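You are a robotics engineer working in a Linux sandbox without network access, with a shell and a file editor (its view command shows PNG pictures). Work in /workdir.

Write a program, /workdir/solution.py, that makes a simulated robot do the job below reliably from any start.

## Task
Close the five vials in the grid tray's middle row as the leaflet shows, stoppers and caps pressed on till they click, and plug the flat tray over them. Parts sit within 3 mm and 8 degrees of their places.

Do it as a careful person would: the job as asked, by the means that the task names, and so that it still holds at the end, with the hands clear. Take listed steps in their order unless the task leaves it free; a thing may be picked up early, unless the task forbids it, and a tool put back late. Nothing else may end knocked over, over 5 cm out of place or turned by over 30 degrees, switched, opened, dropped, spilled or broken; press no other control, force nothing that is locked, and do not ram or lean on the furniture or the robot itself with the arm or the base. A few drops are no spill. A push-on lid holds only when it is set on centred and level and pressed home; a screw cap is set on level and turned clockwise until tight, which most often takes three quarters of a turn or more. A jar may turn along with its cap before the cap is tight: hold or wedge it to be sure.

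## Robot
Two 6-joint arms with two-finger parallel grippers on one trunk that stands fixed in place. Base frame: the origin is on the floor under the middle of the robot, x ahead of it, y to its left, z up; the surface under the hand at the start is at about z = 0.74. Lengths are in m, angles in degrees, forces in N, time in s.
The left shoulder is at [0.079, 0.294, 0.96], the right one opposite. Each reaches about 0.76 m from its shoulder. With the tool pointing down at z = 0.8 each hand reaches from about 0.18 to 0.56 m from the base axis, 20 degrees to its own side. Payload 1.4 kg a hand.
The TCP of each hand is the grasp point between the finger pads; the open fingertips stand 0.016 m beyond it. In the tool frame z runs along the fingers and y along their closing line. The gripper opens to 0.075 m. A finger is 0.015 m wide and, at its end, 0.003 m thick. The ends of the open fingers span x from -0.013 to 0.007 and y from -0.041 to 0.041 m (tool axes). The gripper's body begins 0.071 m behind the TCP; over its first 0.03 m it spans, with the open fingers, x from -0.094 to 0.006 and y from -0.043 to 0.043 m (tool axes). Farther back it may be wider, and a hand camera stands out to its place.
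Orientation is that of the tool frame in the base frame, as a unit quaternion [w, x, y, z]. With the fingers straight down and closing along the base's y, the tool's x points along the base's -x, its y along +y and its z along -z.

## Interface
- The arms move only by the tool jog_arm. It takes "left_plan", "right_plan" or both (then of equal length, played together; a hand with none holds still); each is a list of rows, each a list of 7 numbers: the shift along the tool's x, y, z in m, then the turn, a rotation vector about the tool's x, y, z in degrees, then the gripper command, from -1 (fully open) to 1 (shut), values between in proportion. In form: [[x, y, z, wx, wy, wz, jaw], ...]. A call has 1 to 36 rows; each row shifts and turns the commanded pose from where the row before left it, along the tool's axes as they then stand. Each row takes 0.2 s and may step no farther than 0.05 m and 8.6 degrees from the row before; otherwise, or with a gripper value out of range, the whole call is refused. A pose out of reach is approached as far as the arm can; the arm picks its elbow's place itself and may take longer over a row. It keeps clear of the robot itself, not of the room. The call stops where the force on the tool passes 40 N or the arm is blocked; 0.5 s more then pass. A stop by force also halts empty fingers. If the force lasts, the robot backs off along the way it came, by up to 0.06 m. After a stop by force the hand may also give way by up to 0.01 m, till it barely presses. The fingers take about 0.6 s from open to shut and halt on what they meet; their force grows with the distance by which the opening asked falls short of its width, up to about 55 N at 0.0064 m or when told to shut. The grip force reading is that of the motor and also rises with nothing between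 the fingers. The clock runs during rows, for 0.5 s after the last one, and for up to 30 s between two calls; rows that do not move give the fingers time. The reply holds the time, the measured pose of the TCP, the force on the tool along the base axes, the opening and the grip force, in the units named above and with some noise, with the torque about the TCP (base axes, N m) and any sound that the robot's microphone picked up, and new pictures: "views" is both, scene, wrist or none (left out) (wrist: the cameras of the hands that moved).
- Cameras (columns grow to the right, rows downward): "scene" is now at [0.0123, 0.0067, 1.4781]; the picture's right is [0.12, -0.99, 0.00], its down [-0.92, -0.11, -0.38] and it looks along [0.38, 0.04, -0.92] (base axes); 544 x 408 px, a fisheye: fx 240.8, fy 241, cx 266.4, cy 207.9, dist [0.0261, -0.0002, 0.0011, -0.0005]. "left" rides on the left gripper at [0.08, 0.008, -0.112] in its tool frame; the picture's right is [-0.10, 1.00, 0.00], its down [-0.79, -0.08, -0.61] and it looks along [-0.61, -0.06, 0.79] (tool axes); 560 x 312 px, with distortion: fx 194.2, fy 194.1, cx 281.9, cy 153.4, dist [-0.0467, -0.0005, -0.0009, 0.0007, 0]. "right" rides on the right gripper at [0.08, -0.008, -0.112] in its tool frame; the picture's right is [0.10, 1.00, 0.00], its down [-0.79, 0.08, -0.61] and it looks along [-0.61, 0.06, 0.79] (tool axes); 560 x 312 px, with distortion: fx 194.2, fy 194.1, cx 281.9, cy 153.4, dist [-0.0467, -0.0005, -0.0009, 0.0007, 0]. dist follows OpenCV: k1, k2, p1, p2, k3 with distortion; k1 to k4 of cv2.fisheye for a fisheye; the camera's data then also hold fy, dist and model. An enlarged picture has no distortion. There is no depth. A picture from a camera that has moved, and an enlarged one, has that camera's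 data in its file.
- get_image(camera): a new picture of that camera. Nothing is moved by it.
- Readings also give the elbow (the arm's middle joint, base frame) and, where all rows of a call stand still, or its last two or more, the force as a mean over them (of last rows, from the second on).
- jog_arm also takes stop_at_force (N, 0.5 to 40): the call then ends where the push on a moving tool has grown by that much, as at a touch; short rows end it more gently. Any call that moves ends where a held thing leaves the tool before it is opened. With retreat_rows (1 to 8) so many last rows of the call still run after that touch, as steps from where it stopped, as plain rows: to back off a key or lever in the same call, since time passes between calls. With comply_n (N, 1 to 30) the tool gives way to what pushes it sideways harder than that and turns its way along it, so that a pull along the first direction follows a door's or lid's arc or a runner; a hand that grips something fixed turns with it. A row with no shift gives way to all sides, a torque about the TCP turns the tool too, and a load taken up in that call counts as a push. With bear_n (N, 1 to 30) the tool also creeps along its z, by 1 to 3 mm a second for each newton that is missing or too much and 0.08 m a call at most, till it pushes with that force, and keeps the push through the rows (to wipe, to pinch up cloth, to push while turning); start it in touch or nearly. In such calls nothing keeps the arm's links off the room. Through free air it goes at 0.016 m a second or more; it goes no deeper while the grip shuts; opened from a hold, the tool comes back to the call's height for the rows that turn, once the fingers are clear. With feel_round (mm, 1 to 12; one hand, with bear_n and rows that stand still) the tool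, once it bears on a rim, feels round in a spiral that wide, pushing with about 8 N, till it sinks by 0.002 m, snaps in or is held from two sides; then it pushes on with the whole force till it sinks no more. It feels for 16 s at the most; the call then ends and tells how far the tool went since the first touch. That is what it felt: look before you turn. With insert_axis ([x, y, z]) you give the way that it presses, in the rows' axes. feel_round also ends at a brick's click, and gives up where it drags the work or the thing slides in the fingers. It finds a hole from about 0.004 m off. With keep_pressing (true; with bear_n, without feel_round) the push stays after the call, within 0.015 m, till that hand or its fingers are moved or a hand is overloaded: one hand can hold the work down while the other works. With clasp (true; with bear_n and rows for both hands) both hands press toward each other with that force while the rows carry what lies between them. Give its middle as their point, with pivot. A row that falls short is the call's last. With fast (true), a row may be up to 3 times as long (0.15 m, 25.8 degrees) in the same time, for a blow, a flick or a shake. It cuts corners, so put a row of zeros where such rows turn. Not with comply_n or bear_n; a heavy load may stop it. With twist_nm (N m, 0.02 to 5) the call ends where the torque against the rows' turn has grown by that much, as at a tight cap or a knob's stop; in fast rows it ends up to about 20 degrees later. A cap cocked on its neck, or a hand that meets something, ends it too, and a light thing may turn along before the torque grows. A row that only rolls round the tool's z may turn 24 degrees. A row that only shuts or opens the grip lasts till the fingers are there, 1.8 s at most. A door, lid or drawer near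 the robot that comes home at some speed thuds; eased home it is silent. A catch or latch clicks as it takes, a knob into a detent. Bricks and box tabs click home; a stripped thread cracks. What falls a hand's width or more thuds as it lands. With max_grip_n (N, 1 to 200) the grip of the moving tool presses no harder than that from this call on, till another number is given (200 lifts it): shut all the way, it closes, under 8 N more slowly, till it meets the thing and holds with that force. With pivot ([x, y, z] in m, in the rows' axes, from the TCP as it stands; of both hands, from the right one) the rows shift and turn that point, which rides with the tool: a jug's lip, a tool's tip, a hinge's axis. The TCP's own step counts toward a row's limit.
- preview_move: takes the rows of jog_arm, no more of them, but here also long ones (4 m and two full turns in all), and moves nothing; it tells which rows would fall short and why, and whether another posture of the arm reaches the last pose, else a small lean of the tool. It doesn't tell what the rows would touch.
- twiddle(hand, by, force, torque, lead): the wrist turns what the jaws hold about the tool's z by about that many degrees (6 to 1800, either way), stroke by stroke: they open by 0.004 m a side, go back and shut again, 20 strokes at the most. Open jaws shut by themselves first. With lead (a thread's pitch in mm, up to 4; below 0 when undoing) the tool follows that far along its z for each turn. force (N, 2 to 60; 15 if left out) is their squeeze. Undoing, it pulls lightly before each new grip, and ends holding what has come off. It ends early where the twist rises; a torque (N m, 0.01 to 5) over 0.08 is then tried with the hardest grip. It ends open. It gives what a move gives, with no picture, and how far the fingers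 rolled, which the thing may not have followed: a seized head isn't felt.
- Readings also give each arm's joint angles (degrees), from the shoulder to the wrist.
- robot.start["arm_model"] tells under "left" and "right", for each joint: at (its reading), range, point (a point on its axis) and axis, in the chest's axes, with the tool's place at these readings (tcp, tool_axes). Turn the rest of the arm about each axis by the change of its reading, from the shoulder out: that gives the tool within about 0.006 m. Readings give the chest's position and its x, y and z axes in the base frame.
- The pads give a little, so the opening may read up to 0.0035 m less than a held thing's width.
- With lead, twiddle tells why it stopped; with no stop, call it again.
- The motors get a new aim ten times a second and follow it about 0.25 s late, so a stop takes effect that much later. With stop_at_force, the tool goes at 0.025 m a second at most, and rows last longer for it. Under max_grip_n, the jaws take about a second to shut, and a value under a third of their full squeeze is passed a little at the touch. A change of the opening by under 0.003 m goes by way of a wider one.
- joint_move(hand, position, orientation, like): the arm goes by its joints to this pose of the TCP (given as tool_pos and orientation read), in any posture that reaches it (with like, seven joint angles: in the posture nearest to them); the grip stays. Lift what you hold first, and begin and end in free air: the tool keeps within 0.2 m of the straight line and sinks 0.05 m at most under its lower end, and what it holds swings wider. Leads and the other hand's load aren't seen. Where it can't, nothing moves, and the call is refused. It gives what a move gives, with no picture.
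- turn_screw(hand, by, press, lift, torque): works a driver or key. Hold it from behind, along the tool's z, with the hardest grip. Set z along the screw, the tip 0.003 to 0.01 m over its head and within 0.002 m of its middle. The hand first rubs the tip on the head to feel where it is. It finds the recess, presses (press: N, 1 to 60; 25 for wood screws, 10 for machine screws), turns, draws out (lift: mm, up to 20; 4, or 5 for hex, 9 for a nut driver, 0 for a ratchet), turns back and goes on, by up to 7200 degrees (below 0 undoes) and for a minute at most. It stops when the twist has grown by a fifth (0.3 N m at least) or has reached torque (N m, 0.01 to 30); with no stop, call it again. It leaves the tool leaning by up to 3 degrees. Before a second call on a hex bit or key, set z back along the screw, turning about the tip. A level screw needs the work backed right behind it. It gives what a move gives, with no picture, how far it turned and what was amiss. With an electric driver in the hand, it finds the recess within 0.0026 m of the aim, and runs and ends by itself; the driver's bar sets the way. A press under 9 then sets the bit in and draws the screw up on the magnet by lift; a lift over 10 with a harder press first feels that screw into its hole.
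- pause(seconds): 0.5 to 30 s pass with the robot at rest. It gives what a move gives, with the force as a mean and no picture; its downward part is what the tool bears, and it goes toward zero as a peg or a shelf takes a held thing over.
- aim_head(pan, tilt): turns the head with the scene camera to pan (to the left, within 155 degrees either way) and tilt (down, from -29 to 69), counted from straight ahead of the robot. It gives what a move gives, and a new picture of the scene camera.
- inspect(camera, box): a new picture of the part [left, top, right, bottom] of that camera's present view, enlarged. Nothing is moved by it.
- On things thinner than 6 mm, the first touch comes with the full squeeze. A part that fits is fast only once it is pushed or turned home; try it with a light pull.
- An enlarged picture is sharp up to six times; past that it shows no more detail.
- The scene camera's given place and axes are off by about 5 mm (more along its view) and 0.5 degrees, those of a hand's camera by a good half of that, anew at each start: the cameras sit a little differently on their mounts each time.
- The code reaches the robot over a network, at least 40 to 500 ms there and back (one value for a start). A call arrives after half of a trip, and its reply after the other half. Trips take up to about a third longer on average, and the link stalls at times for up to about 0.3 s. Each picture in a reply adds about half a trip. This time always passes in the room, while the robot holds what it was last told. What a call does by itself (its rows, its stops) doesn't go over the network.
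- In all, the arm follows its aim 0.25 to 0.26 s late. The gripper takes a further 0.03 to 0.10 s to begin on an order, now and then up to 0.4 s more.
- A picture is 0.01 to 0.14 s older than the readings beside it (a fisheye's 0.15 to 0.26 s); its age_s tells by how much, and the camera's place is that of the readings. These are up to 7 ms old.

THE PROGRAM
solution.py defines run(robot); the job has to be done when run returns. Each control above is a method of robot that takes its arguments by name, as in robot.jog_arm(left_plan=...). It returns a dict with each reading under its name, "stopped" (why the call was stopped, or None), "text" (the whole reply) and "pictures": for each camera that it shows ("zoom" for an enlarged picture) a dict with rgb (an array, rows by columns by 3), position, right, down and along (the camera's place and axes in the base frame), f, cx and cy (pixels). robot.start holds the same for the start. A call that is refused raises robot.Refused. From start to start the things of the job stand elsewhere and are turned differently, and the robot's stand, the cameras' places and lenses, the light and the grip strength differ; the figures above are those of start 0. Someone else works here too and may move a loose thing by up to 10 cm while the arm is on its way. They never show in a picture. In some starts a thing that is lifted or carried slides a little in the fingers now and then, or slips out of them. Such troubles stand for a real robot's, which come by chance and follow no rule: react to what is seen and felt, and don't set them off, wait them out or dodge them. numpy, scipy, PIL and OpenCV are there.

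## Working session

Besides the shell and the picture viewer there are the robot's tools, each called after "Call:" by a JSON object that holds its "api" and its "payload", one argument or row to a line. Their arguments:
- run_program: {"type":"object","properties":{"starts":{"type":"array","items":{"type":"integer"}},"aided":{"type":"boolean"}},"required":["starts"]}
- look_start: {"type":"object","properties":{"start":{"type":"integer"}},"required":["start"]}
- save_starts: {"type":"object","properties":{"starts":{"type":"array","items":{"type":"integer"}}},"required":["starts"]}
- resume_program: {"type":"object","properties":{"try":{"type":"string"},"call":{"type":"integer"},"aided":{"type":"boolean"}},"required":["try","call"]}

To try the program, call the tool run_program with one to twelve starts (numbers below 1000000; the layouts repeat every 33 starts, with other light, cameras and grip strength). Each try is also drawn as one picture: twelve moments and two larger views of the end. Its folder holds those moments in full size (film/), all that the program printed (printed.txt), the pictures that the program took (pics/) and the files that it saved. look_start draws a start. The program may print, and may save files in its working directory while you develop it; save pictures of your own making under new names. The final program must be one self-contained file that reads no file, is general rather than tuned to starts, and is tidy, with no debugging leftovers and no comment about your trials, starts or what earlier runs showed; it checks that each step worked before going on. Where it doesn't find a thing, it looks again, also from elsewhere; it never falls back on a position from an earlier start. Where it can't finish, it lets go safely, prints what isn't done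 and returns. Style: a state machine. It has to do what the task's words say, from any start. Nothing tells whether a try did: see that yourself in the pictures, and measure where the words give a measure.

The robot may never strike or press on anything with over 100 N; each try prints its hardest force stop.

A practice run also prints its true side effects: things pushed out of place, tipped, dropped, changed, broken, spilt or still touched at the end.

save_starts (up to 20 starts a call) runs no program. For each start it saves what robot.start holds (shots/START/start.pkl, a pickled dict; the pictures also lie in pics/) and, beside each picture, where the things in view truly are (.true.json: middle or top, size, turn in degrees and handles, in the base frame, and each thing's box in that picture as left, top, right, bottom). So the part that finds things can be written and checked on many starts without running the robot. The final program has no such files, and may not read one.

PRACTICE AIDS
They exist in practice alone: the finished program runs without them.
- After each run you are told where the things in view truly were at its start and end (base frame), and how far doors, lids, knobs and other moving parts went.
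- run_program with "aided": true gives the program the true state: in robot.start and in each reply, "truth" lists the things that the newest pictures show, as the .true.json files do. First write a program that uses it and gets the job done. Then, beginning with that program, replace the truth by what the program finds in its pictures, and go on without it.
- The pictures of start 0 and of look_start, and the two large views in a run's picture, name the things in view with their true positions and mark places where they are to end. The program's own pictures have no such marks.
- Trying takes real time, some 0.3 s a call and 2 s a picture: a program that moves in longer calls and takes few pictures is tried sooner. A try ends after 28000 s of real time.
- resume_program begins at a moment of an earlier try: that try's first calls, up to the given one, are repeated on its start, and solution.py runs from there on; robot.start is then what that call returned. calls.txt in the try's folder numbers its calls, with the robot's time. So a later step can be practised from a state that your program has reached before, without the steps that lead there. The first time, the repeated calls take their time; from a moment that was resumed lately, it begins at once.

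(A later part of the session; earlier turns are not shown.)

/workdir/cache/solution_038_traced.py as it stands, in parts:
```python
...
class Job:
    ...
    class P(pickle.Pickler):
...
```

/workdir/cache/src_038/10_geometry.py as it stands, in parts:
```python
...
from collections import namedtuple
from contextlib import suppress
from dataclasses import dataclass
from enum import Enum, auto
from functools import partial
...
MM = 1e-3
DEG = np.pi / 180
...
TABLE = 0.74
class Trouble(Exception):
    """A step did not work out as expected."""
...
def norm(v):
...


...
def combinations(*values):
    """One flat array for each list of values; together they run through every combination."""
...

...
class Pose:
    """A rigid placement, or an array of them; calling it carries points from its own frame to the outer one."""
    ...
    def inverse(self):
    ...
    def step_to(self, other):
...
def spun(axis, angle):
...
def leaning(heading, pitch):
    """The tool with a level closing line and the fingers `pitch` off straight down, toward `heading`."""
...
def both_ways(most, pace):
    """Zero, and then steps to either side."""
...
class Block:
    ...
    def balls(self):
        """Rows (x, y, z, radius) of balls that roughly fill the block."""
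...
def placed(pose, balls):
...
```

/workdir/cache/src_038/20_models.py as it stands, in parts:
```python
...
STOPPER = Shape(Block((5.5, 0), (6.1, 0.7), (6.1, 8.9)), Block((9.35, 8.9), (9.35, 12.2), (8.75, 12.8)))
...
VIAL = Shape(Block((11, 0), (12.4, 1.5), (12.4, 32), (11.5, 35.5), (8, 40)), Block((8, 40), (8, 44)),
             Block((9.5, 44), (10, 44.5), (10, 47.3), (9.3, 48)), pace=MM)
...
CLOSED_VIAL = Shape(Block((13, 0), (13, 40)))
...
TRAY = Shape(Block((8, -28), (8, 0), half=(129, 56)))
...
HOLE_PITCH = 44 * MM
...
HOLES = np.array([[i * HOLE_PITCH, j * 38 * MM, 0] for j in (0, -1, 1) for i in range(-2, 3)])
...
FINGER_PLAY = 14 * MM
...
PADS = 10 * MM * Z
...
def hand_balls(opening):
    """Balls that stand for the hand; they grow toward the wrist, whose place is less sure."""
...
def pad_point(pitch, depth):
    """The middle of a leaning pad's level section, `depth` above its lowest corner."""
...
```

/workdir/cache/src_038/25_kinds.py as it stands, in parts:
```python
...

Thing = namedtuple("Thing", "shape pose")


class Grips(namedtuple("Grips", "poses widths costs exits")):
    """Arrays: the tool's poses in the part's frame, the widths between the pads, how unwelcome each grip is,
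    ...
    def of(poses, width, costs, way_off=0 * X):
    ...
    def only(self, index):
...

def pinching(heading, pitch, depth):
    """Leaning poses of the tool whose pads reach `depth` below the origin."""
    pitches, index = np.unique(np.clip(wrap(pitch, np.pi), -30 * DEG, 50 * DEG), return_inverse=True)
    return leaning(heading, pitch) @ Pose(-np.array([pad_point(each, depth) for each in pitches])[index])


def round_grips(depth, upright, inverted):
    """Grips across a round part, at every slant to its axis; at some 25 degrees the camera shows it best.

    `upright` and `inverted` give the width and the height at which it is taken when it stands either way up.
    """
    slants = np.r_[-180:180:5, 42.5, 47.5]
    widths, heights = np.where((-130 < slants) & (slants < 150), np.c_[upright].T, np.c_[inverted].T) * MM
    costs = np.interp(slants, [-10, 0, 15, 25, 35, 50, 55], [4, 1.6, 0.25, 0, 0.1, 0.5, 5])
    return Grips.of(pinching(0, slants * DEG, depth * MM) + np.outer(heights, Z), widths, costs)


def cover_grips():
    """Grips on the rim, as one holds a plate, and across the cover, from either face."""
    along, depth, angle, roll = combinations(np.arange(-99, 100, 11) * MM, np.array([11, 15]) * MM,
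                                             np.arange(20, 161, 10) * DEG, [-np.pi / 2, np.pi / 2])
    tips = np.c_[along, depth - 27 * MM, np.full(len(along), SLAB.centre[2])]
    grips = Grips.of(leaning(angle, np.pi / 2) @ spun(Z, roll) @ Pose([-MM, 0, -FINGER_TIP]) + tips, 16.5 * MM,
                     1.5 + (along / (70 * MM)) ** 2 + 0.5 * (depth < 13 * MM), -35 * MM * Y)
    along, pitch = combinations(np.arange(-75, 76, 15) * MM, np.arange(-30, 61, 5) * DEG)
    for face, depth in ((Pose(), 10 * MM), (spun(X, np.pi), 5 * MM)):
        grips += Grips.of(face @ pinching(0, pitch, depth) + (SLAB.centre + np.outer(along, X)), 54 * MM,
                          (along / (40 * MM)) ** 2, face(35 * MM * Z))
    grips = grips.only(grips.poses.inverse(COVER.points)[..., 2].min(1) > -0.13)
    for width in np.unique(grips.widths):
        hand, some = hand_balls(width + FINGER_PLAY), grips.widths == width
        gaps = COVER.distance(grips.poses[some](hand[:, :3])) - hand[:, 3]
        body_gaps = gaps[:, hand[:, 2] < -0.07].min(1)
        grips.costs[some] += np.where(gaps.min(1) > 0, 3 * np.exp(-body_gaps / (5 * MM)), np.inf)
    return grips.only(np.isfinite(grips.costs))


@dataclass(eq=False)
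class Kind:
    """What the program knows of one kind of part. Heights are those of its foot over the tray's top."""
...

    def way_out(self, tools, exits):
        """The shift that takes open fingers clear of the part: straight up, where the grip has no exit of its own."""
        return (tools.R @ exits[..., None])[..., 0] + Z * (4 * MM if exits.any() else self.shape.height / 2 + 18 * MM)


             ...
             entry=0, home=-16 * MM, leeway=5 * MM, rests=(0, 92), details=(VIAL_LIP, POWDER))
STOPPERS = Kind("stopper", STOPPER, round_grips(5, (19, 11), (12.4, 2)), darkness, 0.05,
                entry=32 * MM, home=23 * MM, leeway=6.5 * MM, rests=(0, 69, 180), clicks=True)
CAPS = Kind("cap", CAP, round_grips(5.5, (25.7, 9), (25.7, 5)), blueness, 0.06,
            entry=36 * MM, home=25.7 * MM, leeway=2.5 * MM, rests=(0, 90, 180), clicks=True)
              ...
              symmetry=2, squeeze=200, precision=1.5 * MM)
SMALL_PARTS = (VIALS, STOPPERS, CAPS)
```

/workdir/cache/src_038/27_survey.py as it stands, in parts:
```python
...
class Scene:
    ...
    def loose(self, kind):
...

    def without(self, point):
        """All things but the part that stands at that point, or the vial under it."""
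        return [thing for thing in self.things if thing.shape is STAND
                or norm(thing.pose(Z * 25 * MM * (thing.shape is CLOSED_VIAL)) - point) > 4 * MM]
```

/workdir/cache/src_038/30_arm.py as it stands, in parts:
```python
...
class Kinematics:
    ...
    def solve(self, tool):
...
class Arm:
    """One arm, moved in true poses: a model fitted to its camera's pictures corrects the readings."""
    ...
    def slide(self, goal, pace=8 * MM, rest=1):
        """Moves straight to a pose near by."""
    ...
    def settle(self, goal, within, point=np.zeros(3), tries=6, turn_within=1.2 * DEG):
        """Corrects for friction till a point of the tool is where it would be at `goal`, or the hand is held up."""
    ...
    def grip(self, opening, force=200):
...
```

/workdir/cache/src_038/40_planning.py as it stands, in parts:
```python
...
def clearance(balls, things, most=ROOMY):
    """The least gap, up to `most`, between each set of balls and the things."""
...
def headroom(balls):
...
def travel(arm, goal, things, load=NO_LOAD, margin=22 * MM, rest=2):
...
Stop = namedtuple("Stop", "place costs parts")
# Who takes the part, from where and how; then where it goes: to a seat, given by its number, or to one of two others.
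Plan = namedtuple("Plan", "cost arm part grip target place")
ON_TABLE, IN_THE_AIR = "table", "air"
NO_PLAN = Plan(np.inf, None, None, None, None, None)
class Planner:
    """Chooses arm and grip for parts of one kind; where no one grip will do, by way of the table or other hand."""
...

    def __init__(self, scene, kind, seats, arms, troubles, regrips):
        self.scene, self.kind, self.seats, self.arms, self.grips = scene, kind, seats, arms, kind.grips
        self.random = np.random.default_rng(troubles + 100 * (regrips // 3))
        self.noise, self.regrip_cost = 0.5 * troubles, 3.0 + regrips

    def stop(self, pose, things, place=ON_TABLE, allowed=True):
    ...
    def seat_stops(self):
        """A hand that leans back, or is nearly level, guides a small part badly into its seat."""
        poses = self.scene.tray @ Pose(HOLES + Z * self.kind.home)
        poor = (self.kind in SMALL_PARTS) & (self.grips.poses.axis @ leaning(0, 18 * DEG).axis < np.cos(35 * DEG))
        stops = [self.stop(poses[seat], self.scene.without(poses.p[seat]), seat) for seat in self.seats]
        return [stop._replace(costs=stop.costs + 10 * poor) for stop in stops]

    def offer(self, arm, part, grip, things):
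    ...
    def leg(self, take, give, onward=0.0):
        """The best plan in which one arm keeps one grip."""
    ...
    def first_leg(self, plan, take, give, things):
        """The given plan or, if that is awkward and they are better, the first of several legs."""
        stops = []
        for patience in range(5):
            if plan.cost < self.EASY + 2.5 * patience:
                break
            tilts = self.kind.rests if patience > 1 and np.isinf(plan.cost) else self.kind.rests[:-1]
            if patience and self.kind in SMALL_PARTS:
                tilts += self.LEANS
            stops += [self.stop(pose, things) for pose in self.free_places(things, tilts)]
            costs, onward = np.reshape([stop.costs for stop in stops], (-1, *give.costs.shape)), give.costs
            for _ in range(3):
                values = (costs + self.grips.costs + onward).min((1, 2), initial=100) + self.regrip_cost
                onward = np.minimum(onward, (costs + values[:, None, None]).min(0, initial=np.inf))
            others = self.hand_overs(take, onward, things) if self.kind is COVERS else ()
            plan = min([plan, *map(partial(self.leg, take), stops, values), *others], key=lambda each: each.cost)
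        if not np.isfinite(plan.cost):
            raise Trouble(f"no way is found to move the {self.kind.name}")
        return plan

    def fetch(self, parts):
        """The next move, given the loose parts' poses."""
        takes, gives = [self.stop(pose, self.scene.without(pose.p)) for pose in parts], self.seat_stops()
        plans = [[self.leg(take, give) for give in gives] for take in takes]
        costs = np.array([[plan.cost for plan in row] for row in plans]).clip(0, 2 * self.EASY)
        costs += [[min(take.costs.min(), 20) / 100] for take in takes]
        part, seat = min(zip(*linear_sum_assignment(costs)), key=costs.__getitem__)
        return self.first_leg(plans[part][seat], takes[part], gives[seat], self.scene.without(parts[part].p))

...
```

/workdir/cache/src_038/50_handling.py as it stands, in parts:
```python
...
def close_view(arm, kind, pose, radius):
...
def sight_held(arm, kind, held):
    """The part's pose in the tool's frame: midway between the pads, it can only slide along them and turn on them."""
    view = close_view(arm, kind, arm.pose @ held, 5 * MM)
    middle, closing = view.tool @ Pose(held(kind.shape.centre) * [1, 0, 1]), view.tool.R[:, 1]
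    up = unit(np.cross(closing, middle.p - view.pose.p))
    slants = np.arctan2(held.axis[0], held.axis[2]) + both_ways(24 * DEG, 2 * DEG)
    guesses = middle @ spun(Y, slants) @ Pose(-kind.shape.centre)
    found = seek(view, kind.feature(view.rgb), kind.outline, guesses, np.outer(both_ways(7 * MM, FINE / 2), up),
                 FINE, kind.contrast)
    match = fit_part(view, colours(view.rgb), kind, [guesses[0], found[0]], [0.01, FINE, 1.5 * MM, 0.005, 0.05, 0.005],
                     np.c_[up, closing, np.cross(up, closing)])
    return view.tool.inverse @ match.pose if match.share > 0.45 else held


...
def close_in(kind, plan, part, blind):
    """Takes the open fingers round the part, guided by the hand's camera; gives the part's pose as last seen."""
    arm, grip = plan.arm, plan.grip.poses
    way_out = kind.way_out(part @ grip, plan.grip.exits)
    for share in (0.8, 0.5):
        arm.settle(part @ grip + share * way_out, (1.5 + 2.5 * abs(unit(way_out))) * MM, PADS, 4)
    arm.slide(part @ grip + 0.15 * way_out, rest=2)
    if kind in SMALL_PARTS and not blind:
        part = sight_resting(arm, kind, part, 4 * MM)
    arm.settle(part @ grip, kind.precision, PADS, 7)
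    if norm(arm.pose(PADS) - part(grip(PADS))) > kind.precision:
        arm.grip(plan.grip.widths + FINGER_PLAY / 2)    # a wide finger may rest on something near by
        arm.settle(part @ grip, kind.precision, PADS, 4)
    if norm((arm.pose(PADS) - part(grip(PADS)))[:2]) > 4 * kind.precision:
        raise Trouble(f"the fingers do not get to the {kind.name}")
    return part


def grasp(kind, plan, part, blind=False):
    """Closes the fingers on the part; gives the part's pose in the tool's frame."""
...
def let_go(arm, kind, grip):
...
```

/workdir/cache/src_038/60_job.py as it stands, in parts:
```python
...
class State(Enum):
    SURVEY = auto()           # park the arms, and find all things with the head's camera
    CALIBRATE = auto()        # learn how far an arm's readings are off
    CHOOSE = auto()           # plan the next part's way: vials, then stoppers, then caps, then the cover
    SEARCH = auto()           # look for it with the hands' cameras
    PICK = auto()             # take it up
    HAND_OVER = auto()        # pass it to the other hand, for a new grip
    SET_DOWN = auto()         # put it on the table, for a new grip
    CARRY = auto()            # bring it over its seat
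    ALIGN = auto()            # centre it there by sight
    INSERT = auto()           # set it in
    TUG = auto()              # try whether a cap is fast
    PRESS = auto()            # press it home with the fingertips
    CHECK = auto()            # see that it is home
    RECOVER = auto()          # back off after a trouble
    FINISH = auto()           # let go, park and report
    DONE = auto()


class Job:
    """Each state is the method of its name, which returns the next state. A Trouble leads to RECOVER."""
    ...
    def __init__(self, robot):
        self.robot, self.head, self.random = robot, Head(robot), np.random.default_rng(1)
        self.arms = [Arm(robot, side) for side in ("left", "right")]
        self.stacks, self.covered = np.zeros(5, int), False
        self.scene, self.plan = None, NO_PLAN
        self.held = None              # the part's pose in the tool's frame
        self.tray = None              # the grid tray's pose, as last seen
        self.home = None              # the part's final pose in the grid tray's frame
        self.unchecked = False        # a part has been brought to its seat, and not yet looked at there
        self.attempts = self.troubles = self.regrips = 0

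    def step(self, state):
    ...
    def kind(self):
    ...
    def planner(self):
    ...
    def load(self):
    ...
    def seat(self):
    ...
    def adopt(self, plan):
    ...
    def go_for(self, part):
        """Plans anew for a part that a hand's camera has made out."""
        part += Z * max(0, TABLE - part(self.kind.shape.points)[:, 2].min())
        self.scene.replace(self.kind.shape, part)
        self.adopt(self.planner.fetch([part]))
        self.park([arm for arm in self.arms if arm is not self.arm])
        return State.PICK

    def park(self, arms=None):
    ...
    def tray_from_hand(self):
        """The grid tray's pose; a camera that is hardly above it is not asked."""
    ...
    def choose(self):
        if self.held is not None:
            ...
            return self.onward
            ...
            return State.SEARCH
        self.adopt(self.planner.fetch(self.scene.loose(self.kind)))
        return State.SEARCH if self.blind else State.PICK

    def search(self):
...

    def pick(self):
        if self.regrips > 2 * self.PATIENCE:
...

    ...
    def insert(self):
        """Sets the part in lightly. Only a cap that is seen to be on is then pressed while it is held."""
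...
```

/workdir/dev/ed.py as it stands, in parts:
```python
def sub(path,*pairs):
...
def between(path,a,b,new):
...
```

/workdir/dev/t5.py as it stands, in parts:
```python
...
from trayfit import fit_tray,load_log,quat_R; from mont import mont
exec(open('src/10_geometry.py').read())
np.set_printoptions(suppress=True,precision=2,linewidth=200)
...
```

```bash
cd /workdir && export OMP_NUM_THREADS=1 OPENBLAS_NUM_THREADS=1 && grep -n -A9 'def balls' src/10_geometry.py && python3 - <<'EOF'
import sys; sys.path.insert(0,'dev')
from ed import sub
sub('src/10_geometry.py','from contextlib import suppress\n','from contextlib import suppress\nfrom copy import copy\n')
sub('src/25_kinds.py','''def pinching(heading, pitch, depth):''','''def pinching(heading, pitch, depth, roll=0):''',
'''    return leaning(heading, pitch) @ Pose(-np.array([pad_point(each, depth) for each in pitches])[index])
''','''    points = np.array([pad_point(each, depth) for each in pitches])[index]
    return leaning(heading, pitch) @ spun(Z, roll) @ Pose(-points)
''',
'''when it stands either way up.
    """''','''when it stands either way up.
    A hand that is rolled askew reaches a little farther, since its camera then clears the table.
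    """''',
'''    return Grips.of(pinching(0, slants * DEG, depth * MM) + np.outer(heights, Z), widths, costs)
''','''    grips = Grips.of(pinching(0, slants * DEG, depth * MM) + np.outer(heights, Z), widths, costs)
    slants, rolls = combinations(np.arange(51, 60, 2) * DEG, [-30 * DEG, 30 * DEG])
    width, height = np.array(upright) * MM
    return grips + Grips.of(pinching(0, slants, 6 * MM, rolls) + Z * (height + ASKEW_LIFT), width, 12)
''',
'''Thing = namedtuple("Thing", "shape pose")
''','''Thing = namedtuple("Thing", "shape pose")
ASKEW_LIFT = 4.5 * MM         # keeps the lower finger off the table while the hand is wide open
''',
'''@dataclass(eq=False)''','''def tray_grips():
    """Grips on the wall between two holes of an outer row."""
    along, row, pitch = combinations(HOLES[:4, 0] + HOLE_PITCH / 2, HOLES[5::5, 1], np.arange(15, 46, 5) * DEG)
    poses = pinching(-np.sign(row) * np.pi / 2, pitch, 5 * MM) + np.c_[along, row, np.full(len(row), -4 * MM)]
    return Grips.of(poses, 22 * MM, (along / (40 * MM)) ** 2)


@dataclass(eq=False)''',
'''    def way_out(self''','''    def is_askew(self, grips):
        return (self in SMALL_PARTS) & (abs(grips.R[..., 2, 1]) > 0.3)

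    def way_out(self''',
'''SMALL_PARTS = (''','''TRAYS = Kind("grid tray", TRAY, tray_grips(), whiteness, 0.08,
             entry=0, home=0, leeway=0, rests=(0,), symmetry=1, squeeze=200, precision=1.5 * MM)
SMALL_PARTS = (''')
sub('src/27_survey.py','''    def without(self''','''    def with_tray_at(self, tray):
        """The scene as it would be with the grid tray in that pose."""
        scene, move = copy(self), tray @ self.tray.inverse
        scene.tray = tray
        scene.things = [Thing(shape, move @ pose if shape in (TRAY, CLOSED_VIAL) else pose)
                        for shape, pose in self.things]
        return scene

    def without(self''')
sub('src/40_planning.py','''or to one of two others.''','''or elsewhere.''',
'''ON_TABLE, IN_THE_AIR = "table", "air"''','''ON_TABLE, IN_THE_AIR, ASIDE = "table", "air", "aside"''',
'''guides a small part badly into its seat."""''','''guides a small part badly into its seat; one askew, not at all."""''',
'''        return [stop._replace(costs=stop.costs + 10 * poor) for stop in stops]
''','''        extra = np.where(self.kind.is_askew(self.grips.poses), np.inf, 10 * poor)
        return [stop._replace(costs=stop.costs + extra) for stop in stops]

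    def part_stops(self, parts):
        return [self.stop(pose, self.scene.without(pose.p)) for pose in parts]
''',
'''    def fetch(self, parts):
        """The next move, given the loose parts' poses."""
        takes, gives = [self.stop(pose, self.scene.without(pose.p)) for pose in parts], self.seat_stops()
''','''    def make_room(self, parts):
        """A short slide of the grid tray that opens the way to one of the parts, and keeps all seats in reach."""
        tray, mover, plans = self.scene.tray, Planner(self.scene, TRAYS, [], self.arms), [NO_PLAN]
        heading, yaw = combinations(np.arange(0, 360, 15) * DEG, both_ways(20 * DEG, 5 * DEG))
        poses = tray @ Pose(spun(Z, heading)(38 * MM * X)) @ spun(Z, yaw)
        others = [thing for thing in self.scene.things if thing.shape not in (TRAY, CLOSED_VIAL)]
        take, = mover.part_stops([tray])
        for pose in poses[clearance(placed(poses, TRAY.balls), others) > 12 * MM]:
            then = Planner(self.scene.with_tray_at(pose), self.kind, self.seats, self.arms)
            onward = min((stop.costs + self.grips.costs).min() for stop in then.part_stops(parts))
            if np.isfinite(onward):
                onward += max(stop.costs.min() for stop in Planner(then.scene, CAPS, range(5), self.arms).seat_stops())
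                plans.append(mover.leg(take, mover.stop(pose, then.scene.without(pose.p), ASIDE), onward))
        return self.feasible(min(plans, key=lambda each: each.cost))

    def fetch(self, parts, may_slide):
        """The next move, given the loose parts' poses."""
        takes, gives = self.part_stops(parts), self.seat_stops()
        if may_slide and np.isinf([take.costs for take in takes]).all():
            return self.make_room(parts)
''',
'''        if not np.isfinite(plan.cost):
            raise Trouble(f"no way is found to move the {self.kind.name}")
        return plan
''','''        return self.feasible(plan)

    def feasible(self, plan):
        if not np.isfinite(plan.cost):
            raise Trouble(f"no way is found to move the {self.kind.name}")
        return plan
''',
'arms, troubles, regrips):','arms, troubles=0, regrips=0):')
sub('src/50_handling.py','''    if norm(arm.pose(PADS) - part(grip(PADS))) > kind.precision:
''','''    grip += Z * -ASKEW_LIFT * kind.is_askew(grip)
    if norm(arm.pose(PADS) - part(grip(PADS))) > kind.precision:
''',
'''    view = close_view(arm, kind, arm.pose @ held, 5 * MM)
''','''    if kind.is_askew(held.inverse):
        return held
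    view = close_view(arm, kind, arm.pose @ held, 5 * MM)
''')
sub('src/60_job.py','''    PICK = auto() ''','''    MAKE_ROOM = auto()        # slide the grid tray a little, if it bars the way to the part
    PICK = auto() ''',
'''        self.attempts = self.troubles = self.regrips = 0
''','''        self.may_slide = True         # the grid tray is slid aside once at most
        self.attempts = self.troubles = self.regrips = 0
''',
'''        self.adopt(self.planner.fetch([part]))
        self.park([arm for arm in self.arms if arm is not self.arm])
        return State.PICK
''','''        return self.fetch([part])

    def fetch(self, parts):
        self.adopt(self.planner.fetch(parts, self.may_slide))
        self.park([arm for arm in self.arms if arm is not self.arm])
        return State.MAKE_ROOM if self.plan.place is ASIDE else State.PICK
''',
'''        self.adopt(self.planner.fetch(self.scene.loose(self.kind)))
        return State.SEARCH if self.blind else State.PICK
''','''        state = self.fetch(self.scene.loose(self.kind))
        return State.SEARCH if state is State.PICK and self.blind else state
''',
'''    def pick(self):''','''    def make_room(self):
        """Slides the grid tray along the table, held by the wall between two of its holes."""
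        arm, plan = self.arm, self.plan
        arm.asked_opening = plan.grip.widths + FINGER_PLAY
        travel(arm, plan.part @ plan.grip.poses + 35 * MM * Z, self.things, rest=4)
        held = grasp(TRAYS, plan, self.tray_from_hand())
        self.may_slide = False
        try:
            arm.slide(plan.target @ plan.part.inverse @ arm.pose, 2 * MM)
            arm.settle(plan.target @ held.inverse, np.array([2, 2, 6]) * MM, tries=3)
        finally:
            let_go(arm, TRAYS, plan.grip)
        self.scene = self.scene.with_tray_at(plan.target)
        return State.SURVEY

    def pick(self):''')
EOF
awk 'length>120' src/*.py; cd dev; cat > t73.py <<'EOF'
from job import *
import time
j=load('036_start52',58,'choose'); j.may_slide=True
S=j.scene
p=max(S.loose(STOPPERS),key=lambda q:q.p[0])
S.things=[t for t in S.things if t.shape not in (VIAL,STOPPER)]+[Thing(STOPPER,p)]+[Thing(CLOSED_VIAL,S.tray@Pose(h)) for h in HOLES[:5]]
j.stacks=np.array([2,2,1,2,2])
def show(p):
    a=p.arm; print(a.side,p.place,'cost %.1f'%p.cost,p.part.step_to(p.target)[:2]*1e3,'%.0f'%(p.part.step_to(p.target)[5]/DEG),'slant %.0f'%(180-p.grip.poses.tilt/DEG),p.grip.poses.p*1e3,(a.model.solve(p.part@p.grip.poses)/DEG).round(),(a.model.solve(p.target@p.grip.poses)/DEG).round())
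for K in SMALL_PARTS:
    G=K.grips.only(K.is_askew(K.grips.poses)); print(K.name,len(G.poses),(headroom(placed(G.poses+Z*TABLE,hand_balls(G.widths[0]+FINGER_PLAY)))*1e3))
print(TRAY.balls.shape,TRAY.balls[:2]*1e3,TRAY.balls[:,:3].max(0)*1e3)
t=time.time(); P=j.planner.fetch([p],True); print(time.time()-t); show(P)
j.scene=S.with_tray_at(P.target)
t=time.time(); j.plan=P=j.planner.fetch([p],False); print(time.time()-t); show(P); print(j.blind,P.target.tilt/DEG)
EOF
python3 t73.py
```

```text
358:    def balls(self):
359-        """Rows (x, y, z, radius) of balls that roughly fill the block."""
360-        half = np.maximum(self.half - Z * 0.6 * self.radius, 0)
361-        spans = [c + np.linspace(-h, h, 1 + int(np.ceil(h / (9 * MM)))) for c, h in zip(self.centre, half)]
362-        return np.stack(combinations(*spans, self.radius), -1)
363-
364-    def rim(self, eye):
365-        """Corners of the silhouette, and the outward normals of the planes through its sides and the eye."""
366-        across = np.linalg.svd((eye.clip(self.points.min(0), self.points.max(0)) - eye)[None])[2]
367-        local = (self.points - eye) @ across.T
        """A hand that leans back, or is nearly level, guides a small part badly into its seat; one askew, not at all."""
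vial 10 [17.2 17.2 17.  17.  16.9 16.9 16.7 16.7 16.5 16.5]
stopper 10 [ 0.9  0.9  0.8  0.8  0.6  0.6  0.5  0.5 -0.8 -0.8]
cap 10 [-2.4 -2.4 -2.7 -2.7 -2.8 -2.8 -3.  -3.  -3.2 -3.2]
(384, 4) [[-129.   -56.   -23.2    8. ]
 [-129.   -56.   -14.     8. ]] [129.   56.   -4.8]
17.804003477096558
right aside cost 15.5 [-36.7 -10. ] 10 slant 45 [22.  45.   6.9] [ 30.  55. -10.   4. -20.  19.] [ 29.  46.   9.  -8. -12.  11.]
24.225417613983154
left table cost 17.9 [-247.  -113.4] -29 slant 57 [-8.8 -1.1 23.5] [-23.  81. -51.   2. -15.  38.] [-42.  55. -11.   9. -22.  45.]
False 17.999999999999986
```

```bash
cd /workdir && export OMP_NUM_THREADS=1 OPENBLAS_NUM_THREADS=1 && python3 - <<'EOF'
import sys; sys.path.insert(0,'dev')
from ed import sub,between
sub('src/25_kinds.py','''    A hand that is rolled askew reaches a little farther, since its camera then clears the table.
''','','round_grips(5, (19, 11), (12.4, 2)),','round_grips(5, (19, 11), (12.4, 2)) + askew_grips(),',
'(self in SMALL_PARTS) & (abs','(self is STOPPERS) & (abs')
between('src/25_kinds.py','    grips = Grips.of(pinching(0, slants * DEG, depth','def cover_grips','''    return Grips.of(pinching(0, slants * DEG, depth * MM) + np.outer(heights, Z), widths, costs)


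def askew_grips():
    """Grips on a stopper with the hand rolled, so that its camera clears the table; they reach a little farther."""
    slants, rolls = combinations(np.arange(51, 59) * DEG, [-30 * DEG, 30 * DEG])
    return Grips.of(pinching(0, slants, 6 * MM, rolls) + Z * (11 * MM + ASKEW_LIFT), 19 * MM, 12)


''')
sub('src/40_planning.py','guides a small part badly into its seat; one askew, not at all."""','guides a small part badly into its seat."""')
EOF
awk 'length>120' src/*.py; cat > dev/d4.py <<'EOF'
_chk=Job.check
def _c(self):
    r=_chk(self)
    return State.FINISH if self.stacks.min()>=2 else r
Job.check=_c
Job.PATIENCE=5
EOF
dev/build.sh dev/trace.py dev/d4.py && python3 dev/smoke.py 031_start43 30 | tail -2; cd dev; cat > t74.py <<'EOF'
"""dry run of MAKE_ROOM / askew PICK / SET_DOWN with a perfect fake arm"""
from job import *
import env
j=load('036_start52',58,'choose'); j.may_slide=True
S=j.scene
p=max(S.loose(STOPPERS),key=lambda q:q.p[0])
S.things=[t for t in S.things if t.shape not in (VIAL,STOPPER)]+[Thing(STOPPER,p)]+[Thing(CLOSED_VIAL,S.tray@Pose(h)) for h in HOLES[:5]]
j.stacks=np.array([2,2,1,2,2])
def drive(s,legs,rest=0,**k):
    for aim,pace in legs: s.aim=aim
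    s.read=s.aim; s.opening=max(s.asked_opening,.02); s.force=np.zeros(3); print('  ',s.side[0],len(legs),s.pose.p*1e3,round(s.asked_opening*1e3))
Arm.drive=drive
Job.tray_from_hand=lambda s:s.tray
env.sight_resting=lambda a,k,g,*r:g
st=j.fetch([p]); print(st); print(j.step(st)); j.park(); st=j.fetch([p]); print(st); st=j.step(st); print(st,j.held.inverse.p*1e3)
env.lower=lambda *a:None
print(j.step(st))
EOF
python3 t74.py
```

```text
[ 0.8 -0.1 -1.8 -2.8 -0.9  0. ] 3.7M	.

State.MAKE_ROOM
   r 37 [575.7 -89.  809.9] 36
   r 1 [575.8 -88.9 795.6] 36
   r 1 [575.8 -89.  791.2] 36
   r 1 [575.8 -89.  786.2] 36
   r 1 [575.7 -89.  777.6] 36
   r 1 [575.7 -89.  775.7] 36
   r 0 [575.7 -89.  775.7] 0
   r 1 [ 545.  -100.1  775.7] 0
   r 1 [ 545.  -100.1  775.7] 36
   r 1 [ 544.8 -100.1  793.5] 36
State.SURVEY
   r 45 [ 159.9 -550.  1000.1] 36
State.PICK
   l 47 [707.   11.9 788.1] 33
   l 1 [707.   11.9 784.6] 33
   l 1 [707.   11.9 778.5] 33
   l 1 [707.   11.9 767.3] 33
   l 1 [707.   11.9 764.8] 33
   l 1 [707.   11.9 764. ] 33
   l 0 [707.   11.9 764. ] 26
   l 1 [707.   11.9 760.6] 26
   l 1 [707.   11.9 759.6] 26
   l 0 [707.   11.9 759.6] 0
   l 1 [707.2  11.9 779.6] 0
State.SET_DOWN [-8.2  0.4 20.3]
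   l 18 [ 426.8 -140.8  802.9] 0
   l 2 [ 426.8 -140.8  782.9] 0
   l 1 [ 426.7 -140.8  777.2] 0
   l 1 [ 426.7 -140.8  777.2] 0
   l 1 [ 426.7 -140.8  777.2] 29
   l 1 [ 426.8 -140.9  801.8] 29
State.SURVEY
```

Call:
{"api": "run_program", "payload": {
  "starts": [85,118,151,184,217,250],
  "aided": true
}}

```text
start 85: the program ran to its end; ended at 1320 s after 719 calls; force stops 0; side effects: none; picture: runs/039_start85/film.png
truly, at the start (base frame, m): long white grid tray middle [0.62, -0.07, 0.754], turned -90.0 degrees; powder vial middle [0.691, 0.165, 0.764], turned -35.0 degrees; powder vial middle [0.516, 0.018, 0.764], turned 48.0 degrees; powder vial middle [0.451, 0.186, 0.764], turned 120.0 degrees; powder vial middle [0.583, 0.261, 0.764], turned 135.0 degrees; powder vial middle [0.604, 0.184, 0.764], turned -11.0 degrees; flat white cover tray middle [0.563, -0.419, 0.774], turned 175.0 degrees; long grey stopper middle [0.662, 0.215, 0.746], turned -89.0 degrees; blue vial cap middle [0.443, 0.016, 0.747], turned 71.0 degrees; long grey stopper middle [0.517, -0.1, 0.746], turned 66.0 degrees; blue vial cap middle [0.406, -0.094, 0.747], turned 66.0 degrees; blue vial cap middle [0.437, 0.072, 0.747], turned -12.0 degrees; long grey stopper middle [0.39, -0.173, 0.746], turned -1.0 degrees; blue vial cap middle [0.425, -0.219, 0.747], turned -27.0 degrees; long grey stopper middle [0.499, -0.147, 0.746], turned 178.0 degrees; blue vial cap middle [0.624, -0.241, 0.747], turned 3.0 degrees
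truly, at the end (base frame, m): long white grid tray middle [0.624, -0.067, 0.754], turned -90.0 degrees; powder vial middle [0.624, -0.023, 0.776], turned -24.0 degrees; powder vial middle [0.624, -0.111, 0.776], turned 18.0 degrees; powder vial middle [0.624, -0.156, 0.776], turned 125.0 degrees; powder vial middle [0.624, -0.067, 0.776], turned 78.0 degrees; powder vial middle [0.624, 0.022, 0.776], turned -60.0 degrees; flat white cover tray middle [0.563, -0.419, 0.774], turned 175.0 degrees; long grey stopper middle [0.624, 0.022, 0.798], turned -147.0 degrees; blue vial cap middle [0.443, 0.016, 0.747], turned 71.0 degrees; long grey stopper middle [0.624, -0.156, 0.798], turned 139.0 degrees; blue vial cap middle [0.406, -0.094, 0.747], turned 66.0 degrees; long grey stopper middle [0.715, 0.005, 0.746], turned 103.0 degrees; blue vial cap middle [0.437, 0.072, 0.747], turned -12.0 degrees; long grey stopper middle [0.624, -0.111, 0.798], turned 44.0 degrees; blue vial cap middle [0.425, -0.219, 0.747], turned -27.0 degrees; long grey stopper middle [0.624, -0.067, 0.798], turned -157.0 degrees
                                                                                                                                                                                                                                                                                                                                                                                                                                                                                                                                                                                                                                                                                                                                                                                                                                                                                                                                                                                                                                                                                                                                                                                                                                                                                                                             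                                                                                                                                                                                                                                                                                                                                                                                                                                                                                                                                                                                                                                                                                                                                                   
END; [2 2 2 1 2]; False; {'pick': 10, 'insert': 9, 'press': 4, 'search': 1}; #64 pick: ('the vial is not where it was seen'); #615 make_room: ('the right arm stopped short (stopped in row 12 (right hand): the held thing left the ; #625 choose: ('no way is found to move the stopper'); #690 search: ("the hands' cameras find no stopper"); #698 choose: ('no way is found to move the stopper'); #705 choose: ('no way is found to move the stopper'); #712 choose: ('no way is found to move the stopper')

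start 118: the program ran to its end; ended at 1316 s after 760 calls; force stops 0; side effects: none; picture: runs/039_start118/film.png
truly, at the start (base frame, m): long white grid tray middle [0.62, -0.07, 0.754], turned -90.0 degrees; powder vial middle [0.691, 0.165, 0.764], turned -35.0 degrees; powder vial middle [0.516, 0.018, 0.764], turned 48.0 degrees; powder vial middle [0.451, 0.186, 0.764], turned 120.0 degrees; powder vial middle [0.583, 0.261, 0.764], turned 135.0 degrees; powder vial middle [0.604, 0.184, 0.764], turned -11.0 degrees; flat white cover tray middle [0.563, -0.419, 0.774], turned 175.0 degrees; long grey stopper middle [0.662, 0.215, 0.746], turned -89.0 degrees; blue vial cap middle [0.443, 0.016, 0.747], turned 71.0 degrees; long grey stopper middle [0.517, -0.1, 0.746], turned 66.0 degrees; blue vial cap middle [0.406, -0.094, 0.747], turned 66.0 degrees; blue vial cap middle [0.437, 0.072, 0.747], turned -12.0 degrees; long grey stopper middle [0.39, -0.173, 0.746], turned -1.0 degrees; blue vial cap middle [0.425, -0.219, 0.747], turned -27.0 degrees; long grey stopper middle [0.499, -0.147, 0.746], turned 178.0 degrees; blue vial cap middle [0.624, -0.241, 0.747], turned 3.0 degrees
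truly, at the end (base frame, m): long white grid tray middle [0.592, -0.083, 0.754], turned -77.0 degrees; powder vial middle [0.592, -0.082, 0.776], turned -53.0 degrees; powder vial middle [0.602, -0.125, 0.776], turned 113.0 degrees; powder vial middle [0.612, -0.168, 0.776], turned 139.0 degrees; powder vial middle [0.582, -0.04, 0.776], turned 175.0 degrees; powder vial middle [0.573, 0.003, 0.776], turned -44.0 degrees; flat white cover tray middle [0.563, -0.419, 0.774], turned 175.0 degrees; long grey stopper middle [0.573, 0.003, 0.798], turned -123.0 degrees; blue vial cap middle [0.443, 0.016, 0.747], turned 71.0 degrees; long grey stopper middle [0.592, -0.082, 0.798], turned 80.0 degrees; blue vial cap middle [0.406, -0.094, 0.747], turned 66.0 degrees; long grey stopper middle [0.582, -0.04, 0.798], turned 82.0 degrees; blue vial cap middle [0.437, 0.072, 0.747], turned -12.0 degrees; blue vial cap middle [0.425, -0.219, 0.747], turned -27.0 degrees; long grey stopper middle [0.602, -0.125, 0.798], turned 138.0 degrees; blue vial cap middle [0.624, -0.241, 0.747], turned 3.0 degrees
                                                                                                                                                                                                                                                                                                                                                                                                                                                                                                                                                                                                                                                                                                                                                                                                                                                                                                                                                                                                                                                                                                                                                                                                                                                                                                                                    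                                                                                                                                                                                                                                                                                                                                                                                                                                                                                                                                                                                                                                                                                                                                                                                                                                                                                                                                                                                                                                                                                                                               
END; [2 2 2 2 2]; False; {'pick': 12, 'insert': 11, 'press': 5, 'set_down': 1}; #62 pick: ('the vial is not where it was seen')

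start 151: the program ran to its end; ended at 1135 s after 698 calls; force stops 0; side effects: none; picture: runs/039_start151/film.png
truly, at the start (base frame, m): long white grid tray middle [0.62, -0.07, 0.754], turned -90.0 degrees; powder vial middle [0.691, 0.165, 0.764], turned -35.0 degrees; powder vial middle [0.516, 0.018, 0.764], turned 48.0 degrees; powder vial middle [0.451, 0.186, 0.764], turned 120.0 degrees; powder vial middle [0.583, 0.261, 0.764], turned 135.0 degrees; powder vial middle [0.604, 0.184, 0.764], turned -11.0 degrees; flat white cover tray middle [0.563, -0.419, 0.774], turned 175.0 degrees; long grey stopper middle [0.662, 0.215, 0.746], turned -89.0 degrees; blue vial cap middle [0.443, 0.016, 0.747], turned 71.0 degrees; long grey stopper middle [0.517, -0.1, 0.746], turned 66.0 degrees; blue vial cap middle [0.406, -0.094, 0.747], turned 66.0 degrees; blue vial cap middle [0.437, 0.072, 0.747], turned -12.0 degrees; long grey stopper middle [0.39, -0.173, 0.746], turned -1.0 degrees; blue vial cap middle [0.425, -0.219, 0.747], turned -27.0 degrees; long grey stopper middle [0.499, -0.147, 0.746], turned 178.0 degrees; blue vial cap middle [0.624, -0.241, 0.747], turned 3.0 degrees
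truly, at the end (base frame, m): long white grid tray middle [0.61, -0.076, 0.754], turned -84.0 degrees; powder vial middle [0.606, -0.033, 0.776], turned -21.0 degrees; powder vial middle [0.619, -0.164, 0.776], turned 40.0 degrees; powder vial middle [0.602, 0.011, 0.776], turned -51.0 degrees; flat white cover tray middle [0.563, -0.419, 0.774], turned 175.0 degrees; long grey stopper middle [0.602, 0.011, 0.798], turned -121.0 degrees; blue vial cap middle [0.443, 0.016, 0.747], turned 71.0 degrees; blue vial cap middle [0.406, -0.094, 0.747], turned 66.0 degrees; long grey stopper middle [0.715, 0.005, 0.746], turned 103.0 degrees; blue vial cap middle [0.437, 0.072, 0.747], turned -12.0 degrees; long grey stopper middle [0.619, -0.164, 0.798], turned 109.0 degrees; blue vial cap middle [0.425, -0.219, 0.747], turned -27.0 degrees; blue vial cap middle [0.624, -0.241, 0.747], turned 3.0 degrees; agar dish middle [0.475, -0.525, 0.746], turned 90.0 degrees; agar dish middle [0.475, -0.595, 0.746], turned 90.0 degrees
                                                                                                                                                                                                                                                                                                                                                                                                                                                                                                                                                                                                                                                                                                                                                                                                                                                                                                                                                                                                                                                                                                                                                                                                                                                                                                                                                                                                                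                                                                                                                                                                                                                                                                                                                                                                                                                                                                                                                                                                                                                                                                                                                
END; [2 2 2 1 2]; False; {'pick': 9, 'insert': 10, 'press': 4, 'search': 1}; #648 make_room: ('the right arm stopped short (stopped in row 25 (right hand): the held thing left the ; #658 choose: ('no way is found to move the stopper'); #669 search: ('no way is found to move the stopper'); #677 choose: ('no way is found to move the stopper'); #684 choose: ('no way is found to move the stopper'); #691 choose: ('no way is found to move the stopper')

start 184: the program ran to its end; ended at 1828 s after 964 calls; force stops 0; side effects: none; picture: runs/039_start184/film.png
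truly, at the start (base frame, m): long white grid tray middle [0.62, -0.07, 0.754], turned -90.0 degrees; powder vial middle [0.691, 0.165, 0.764], turned -35.0 degrees; powder vial middle [0.516, 0.018, 0.764], turned 48.0 degrees; powder vial middle [0.451, 0.186, 0.764], turned 120.0 degrees; powder vial middle [0.583, 0.261, 0.764], turned 135.0 degrees; powder vial middle [0.604, 0.184, 0.764], turned -11.0 degrees; flat white cover tray middle [0.563, -0.419, 0.774], turned 175.0 degrees; long grey stopper middle [0.662, 0.215, 0.746], turned -89.0 degrees; blue vial cap middle [0.443, 0.016, 0.747], turned 71.0 degrees; long grey stopper middle [0.517, -0.1, 0.746], turned 66.0 degrees; blue vial cap middle [0.406, -0.094, 0.747], turned 66.0 degrees; blue vial cap middle [0.437, 0.072, 0.747], turned -12.0 degrees; long grey stopper middle [0.39, -0.173, 0.746], turned -1.0 degrees; blue vial cap middle [0.425, -0.219, 0.747], turned -27.0 degrees; long grey stopper middle [0.499, -0.147, 0.746], turned 178.0 degrees; blue vial cap middle [0.624, -0.241, 0.747], turned 3.0 degrees
truly, at the end (base frame, m): long white grid tray middle [0.633, -0.069, 0.754], turned -91.0 degrees; powder vial middle [0.634, -0.025, 0.776], turned -26.0 degrees; powder vial middle [0.631, -0.156, 0.776], turned 35.0 degrees; powder vial middle [0.632, -0.112, 0.776], turned 68.0 degrees; powder vial middle [0.633, -0.069, 0.776], turned 132.0 degrees; flat white cover tray middle [0.563, -0.419, 0.774], turned 175.0 degrees; long grey stopper middle [0.635, 0.019, 0.798], turned -133.0 degrees; blue vial cap middle [0.443, 0.016, 0.747], turned 71.0 degrees; long grey stopper middle [0.631, -0.156, 0.798], turned 81.0 degrees; blue vial cap middle [0.406, -0.094, 0.747],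 turned 66.0 degrees; long grey stopper middle [0.715, 0.005, 0.746], turned 103.0 degrees; blue vial cap middle [0.437, 0.072, 0.747], turned -12.0 degrees; long grey stopper middle [0.632, -0.112, 0.798], turned 44.0 degrees; blue vial cap middle [0.425, -0.219, 0.747], turned -27.0 degrees; long grey stopper middle [0.633, -0.069, 0.798], turned -169.0 degrees; blue vial cap middle [0.624, -0.241, 0.747], turned 3.0 degrees
                                                                                                                                                                                                                                                                                                                                                                                                                                                                                                                                                                                                                                                                                                                                                                                                                                                                                                                                                                                                                                                                                                                                                                                                                                                                                                                                                                                                                                                                                                                                                                                                                                                                                                                                                                                                                                                                                                                                                                                                                                                 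                                                                                                              
END; [2 2 2 1 2]; False; {'pick': 9, 'insert': 10, 'press': 4, 'search': 5}; #625 make_room: ('the fingers have not closed on the grid tray'); #706 search: ("the hands' cameras find no stopper"); #745 make_room: ('the fingers have not closed on the grid tray'); #814 search: ("the hands' cameras find no stopper"); #887 search: ("the hands' cameras find no stopper"); #956 search: ("the hands' cameras find no stopper")

start 217: the program ran to its end; ended at 1606 s after 831 calls; force stops 0; side effects: none; picture: runs/039_start217/film.png
truly, at the start (base frame, m): long white grid tray middle [0.62, -0.07, 0.754], turned -90.0 degrees; powder vial middle [0.516, 0.018, 0.764], turned 48.0 degrees; powder vial middle [0.451, 0.186, 0.764], turned 120.0 degrees; powder vial middle [0.583, 0.261, 0.764], turned 135.0 degrees; powder vial middle [0.604, 0.184, 0.764], turned -11.0 degrees; flat white cover tray middle [0.563, -0.419, 0.774], turned 175.0 degrees; long grey stopper middle [0.662, 0.215, 0.746], turned -89.0 degrees; blue vial cap middle [0.443, 0.016, 0.747], turned 71.0 degrees; long grey stopper middle [0.517, -0.1, 0.746], turned 66.0 degrees; blue vial cap middle [0.406, -0.094, 0.747], turned 66.0 degrees; blue vial cap middle [0.437, 0.072, 0.747], turned -12.0 degrees; long grey stopper middle [0.39, -0.173, 0.746], turned -1.0 degrees; blue vial cap middle [0.425, -0.219, 0.747], turned -27.0 degrees; long grey stopper middle [0.499, -0.147, 0.746], turned 178.0 degrees; blue vial cap middle [0.624, -0.241, 0.747], turned 3.0 degrees; agar dish middle [0.475, -0.525, 0.746], turned 90.0 degrees
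truly, at the end (base frame, m): long white grid tray middle [0.627, -0.067, 0.754], turned -90.0 degrees; powder vial middle [0.628, -0.024, 0.776], turned -23.0 degrees; powder vial middle [0.626, -0.156, 0.776], turned 42.0 degrees; powder vial middle [0.627, -0.112, 0.776], turned 39.0 degrees; powder vial middle [0.627, -0.067, 0.776], turned 123.0 degrees; powder vial middle [0.627, 0.02, 0.776], turned -61.0 degrees; flat white cover tray middle [0.563, -0.419, 0.774], turned 175.0 degrees; long grey stopper middle [0.627, 0.02, 0.798], turned -153.0 degrees; blue vial cap middle [0.443, 0.016, 0.747], turned 71.0 degrees; long grey stopper middle [0.627, -0.067, 0.798], turned 76.0 degrees; blue vial cap middle [0.406, -0.094, 0.747], turned 66.0 degrees; long grey stopper middle [0.715, 0.005, 0.746], turned 103.0 degrees; blue vial cap middle [0.437, 0.072, 0.747], turned -12.0 degrees; long grey stopper middle [0.627, -0.112, 0.798], turned 39.0 degrees; blue vial cap middle [0.425, -0.219, 0.747], turned -27.0 degrees; long grey stopper middle [0.626, -0.156, 0.798], turned -176.0 degrees
                                                                                                                                                                                                                                                                                                                                                                                                                                                                                                                                                                                                                                                                                                                                                                                                                                                                                                                                                                                                                                                                                                                                                                                                                                                                                                                                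                                                                                                                                                                                                                                                                                                                                                                                                                                                                                                                                                                                                                                                                                                                                                                                                   
END; [2 2 2 1 2]; False; {'pick': 9, 'insert': 9, 'press': 4, 'search': 5}; #597 make_room: ('the right arm stopped short (stopped in row 11 (right hand): the held thing left the ; #672 search: ("the hands' cameras find no stopper"); #686 search: ('no way is found to move the stopper'); #732 search: ('no way is found to move the stopper'); #806 search: ("the hands' cameras find no stopper"); #823 search: ('no way is found to move the stopper')

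start 250: the program ran to its end; ended at 1113 s after 659 calls; force stops 0; side effects: none; picture: runs/039_start250/film.png
truly, at the start (base frame, m): long white grid tray middle [0.62, -0.07, 0.754], turned -90.0 degrees; powder vial middle [0.691, 0.165, 0.764], turned -35.0 degrees; powder vial middle [0.516, 0.018, 0.764], turned 48.0 degrees; powder vial middle [0.451, 0.186, 0.764], turned 120.0 degrees; powder vial middle [0.583, 0.261, 0.764], turned 135.0 degrees; powder vial middle [0.604, 0.184, 0.764], turned -11.0 degrees; flat white cover tray middle [0.563, -0.419, 0.774], turned 175.0 degrees; long grey stopper middle [0.662, 0.215, 0.746], turned -89.0 degrees; blue vial cap middle [0.443, 0.016, 0.747], turned 71.0 degrees; long grey stopper middle [0.517, -0.1, 0.746], turned 66.0 degrees; blue vial cap middle [0.406, -0.094, 0.747], turned 66.0 degrees; blue vial cap middle [0.437, 0.072, 0.747], turned -12.0 degrees; long grey stopper middle [0.39, -0.173, 0.746], turned -1.0 degrees; blue vial cap middle [0.425, -0.219, 0.747], turned -27.0 degrees; long grey stopper middle [0.499, -0.147, 0.746], turned 178.0 degrees; blue vial cap middle [0.624, -0.241, 0.747], turned 3.0 degrees
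truly, at the end (base frame, m): long white grid tray middle [0.616, -0.073, 0.754], turned -87.0 degrees; powder vial middle [0.614, -0.029, 0.776], turned -22.0 degrees; powder vial middle [0.621, -0.161, 0.776], turned 37.0 degrees; powder vial middle [0.612, 0.014, 0.776], turned -55.0 degrees; flat white cover tray middle [0.563, -0.419, 0.774], turned 175.0 degrees; long grey stopper middle [0.612, 0.014, 0.798], turned -129.0 degrees; blue vial cap middle [0.443, 0.016, 0.747], turned 71.0 degrees; blue vial cap middle [0.406, -0.094, 0.747], turned 66.0 degrees; long grey stopper middle [0.715, 0.005, 0.746], turned 103.0 degrees; blue vial cap middle [0.437, 0.072, 0.747], turned -12.0 degrees; blue vial cap middle [0.425, -0.219, 0.747], turned -27.0 degrees; long grey stopper middle [0.621, -0.161, 0.798], turned 173.0 degrees; blue vial cap middle [0.624, -0.241, 0.747], turned 3.0 degrees; agar dish middle [0.475, -0.525, 0.746], turned 90.0 degrees; agar dish middle [0.475, -0.595, 0.746], turned 90.0 degrees
                                                                                                                                                                                                                                                                                                                                                                                                                                                                                                                                                                                                                                                                                                                                                                                                                                                                                                                                                                                                                                                                                                                                                                                                                                                                                                                                                                                                               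                                                                                                                                                                                                                                                                                                                                                                                                                                                                                                                                                                                                                                                                                                                 
END; [2 2 2 1 2]; False; {'pick': 9, 'insert': 10, 'press': 4, 'search': 1}; #608 make_room: ('the right arm stopped short (stopped in row 19 (right hand): the held thing left the ; #618 choose: ('no way is found to move the stopper'); #630 search: ('no way is found to move the stopper'); #638 choose: ('no way is found to move the stopper'); #645 choose: ('no way is found to move the stopper'); #652 choose: ('no way is found to move the stopper')
```

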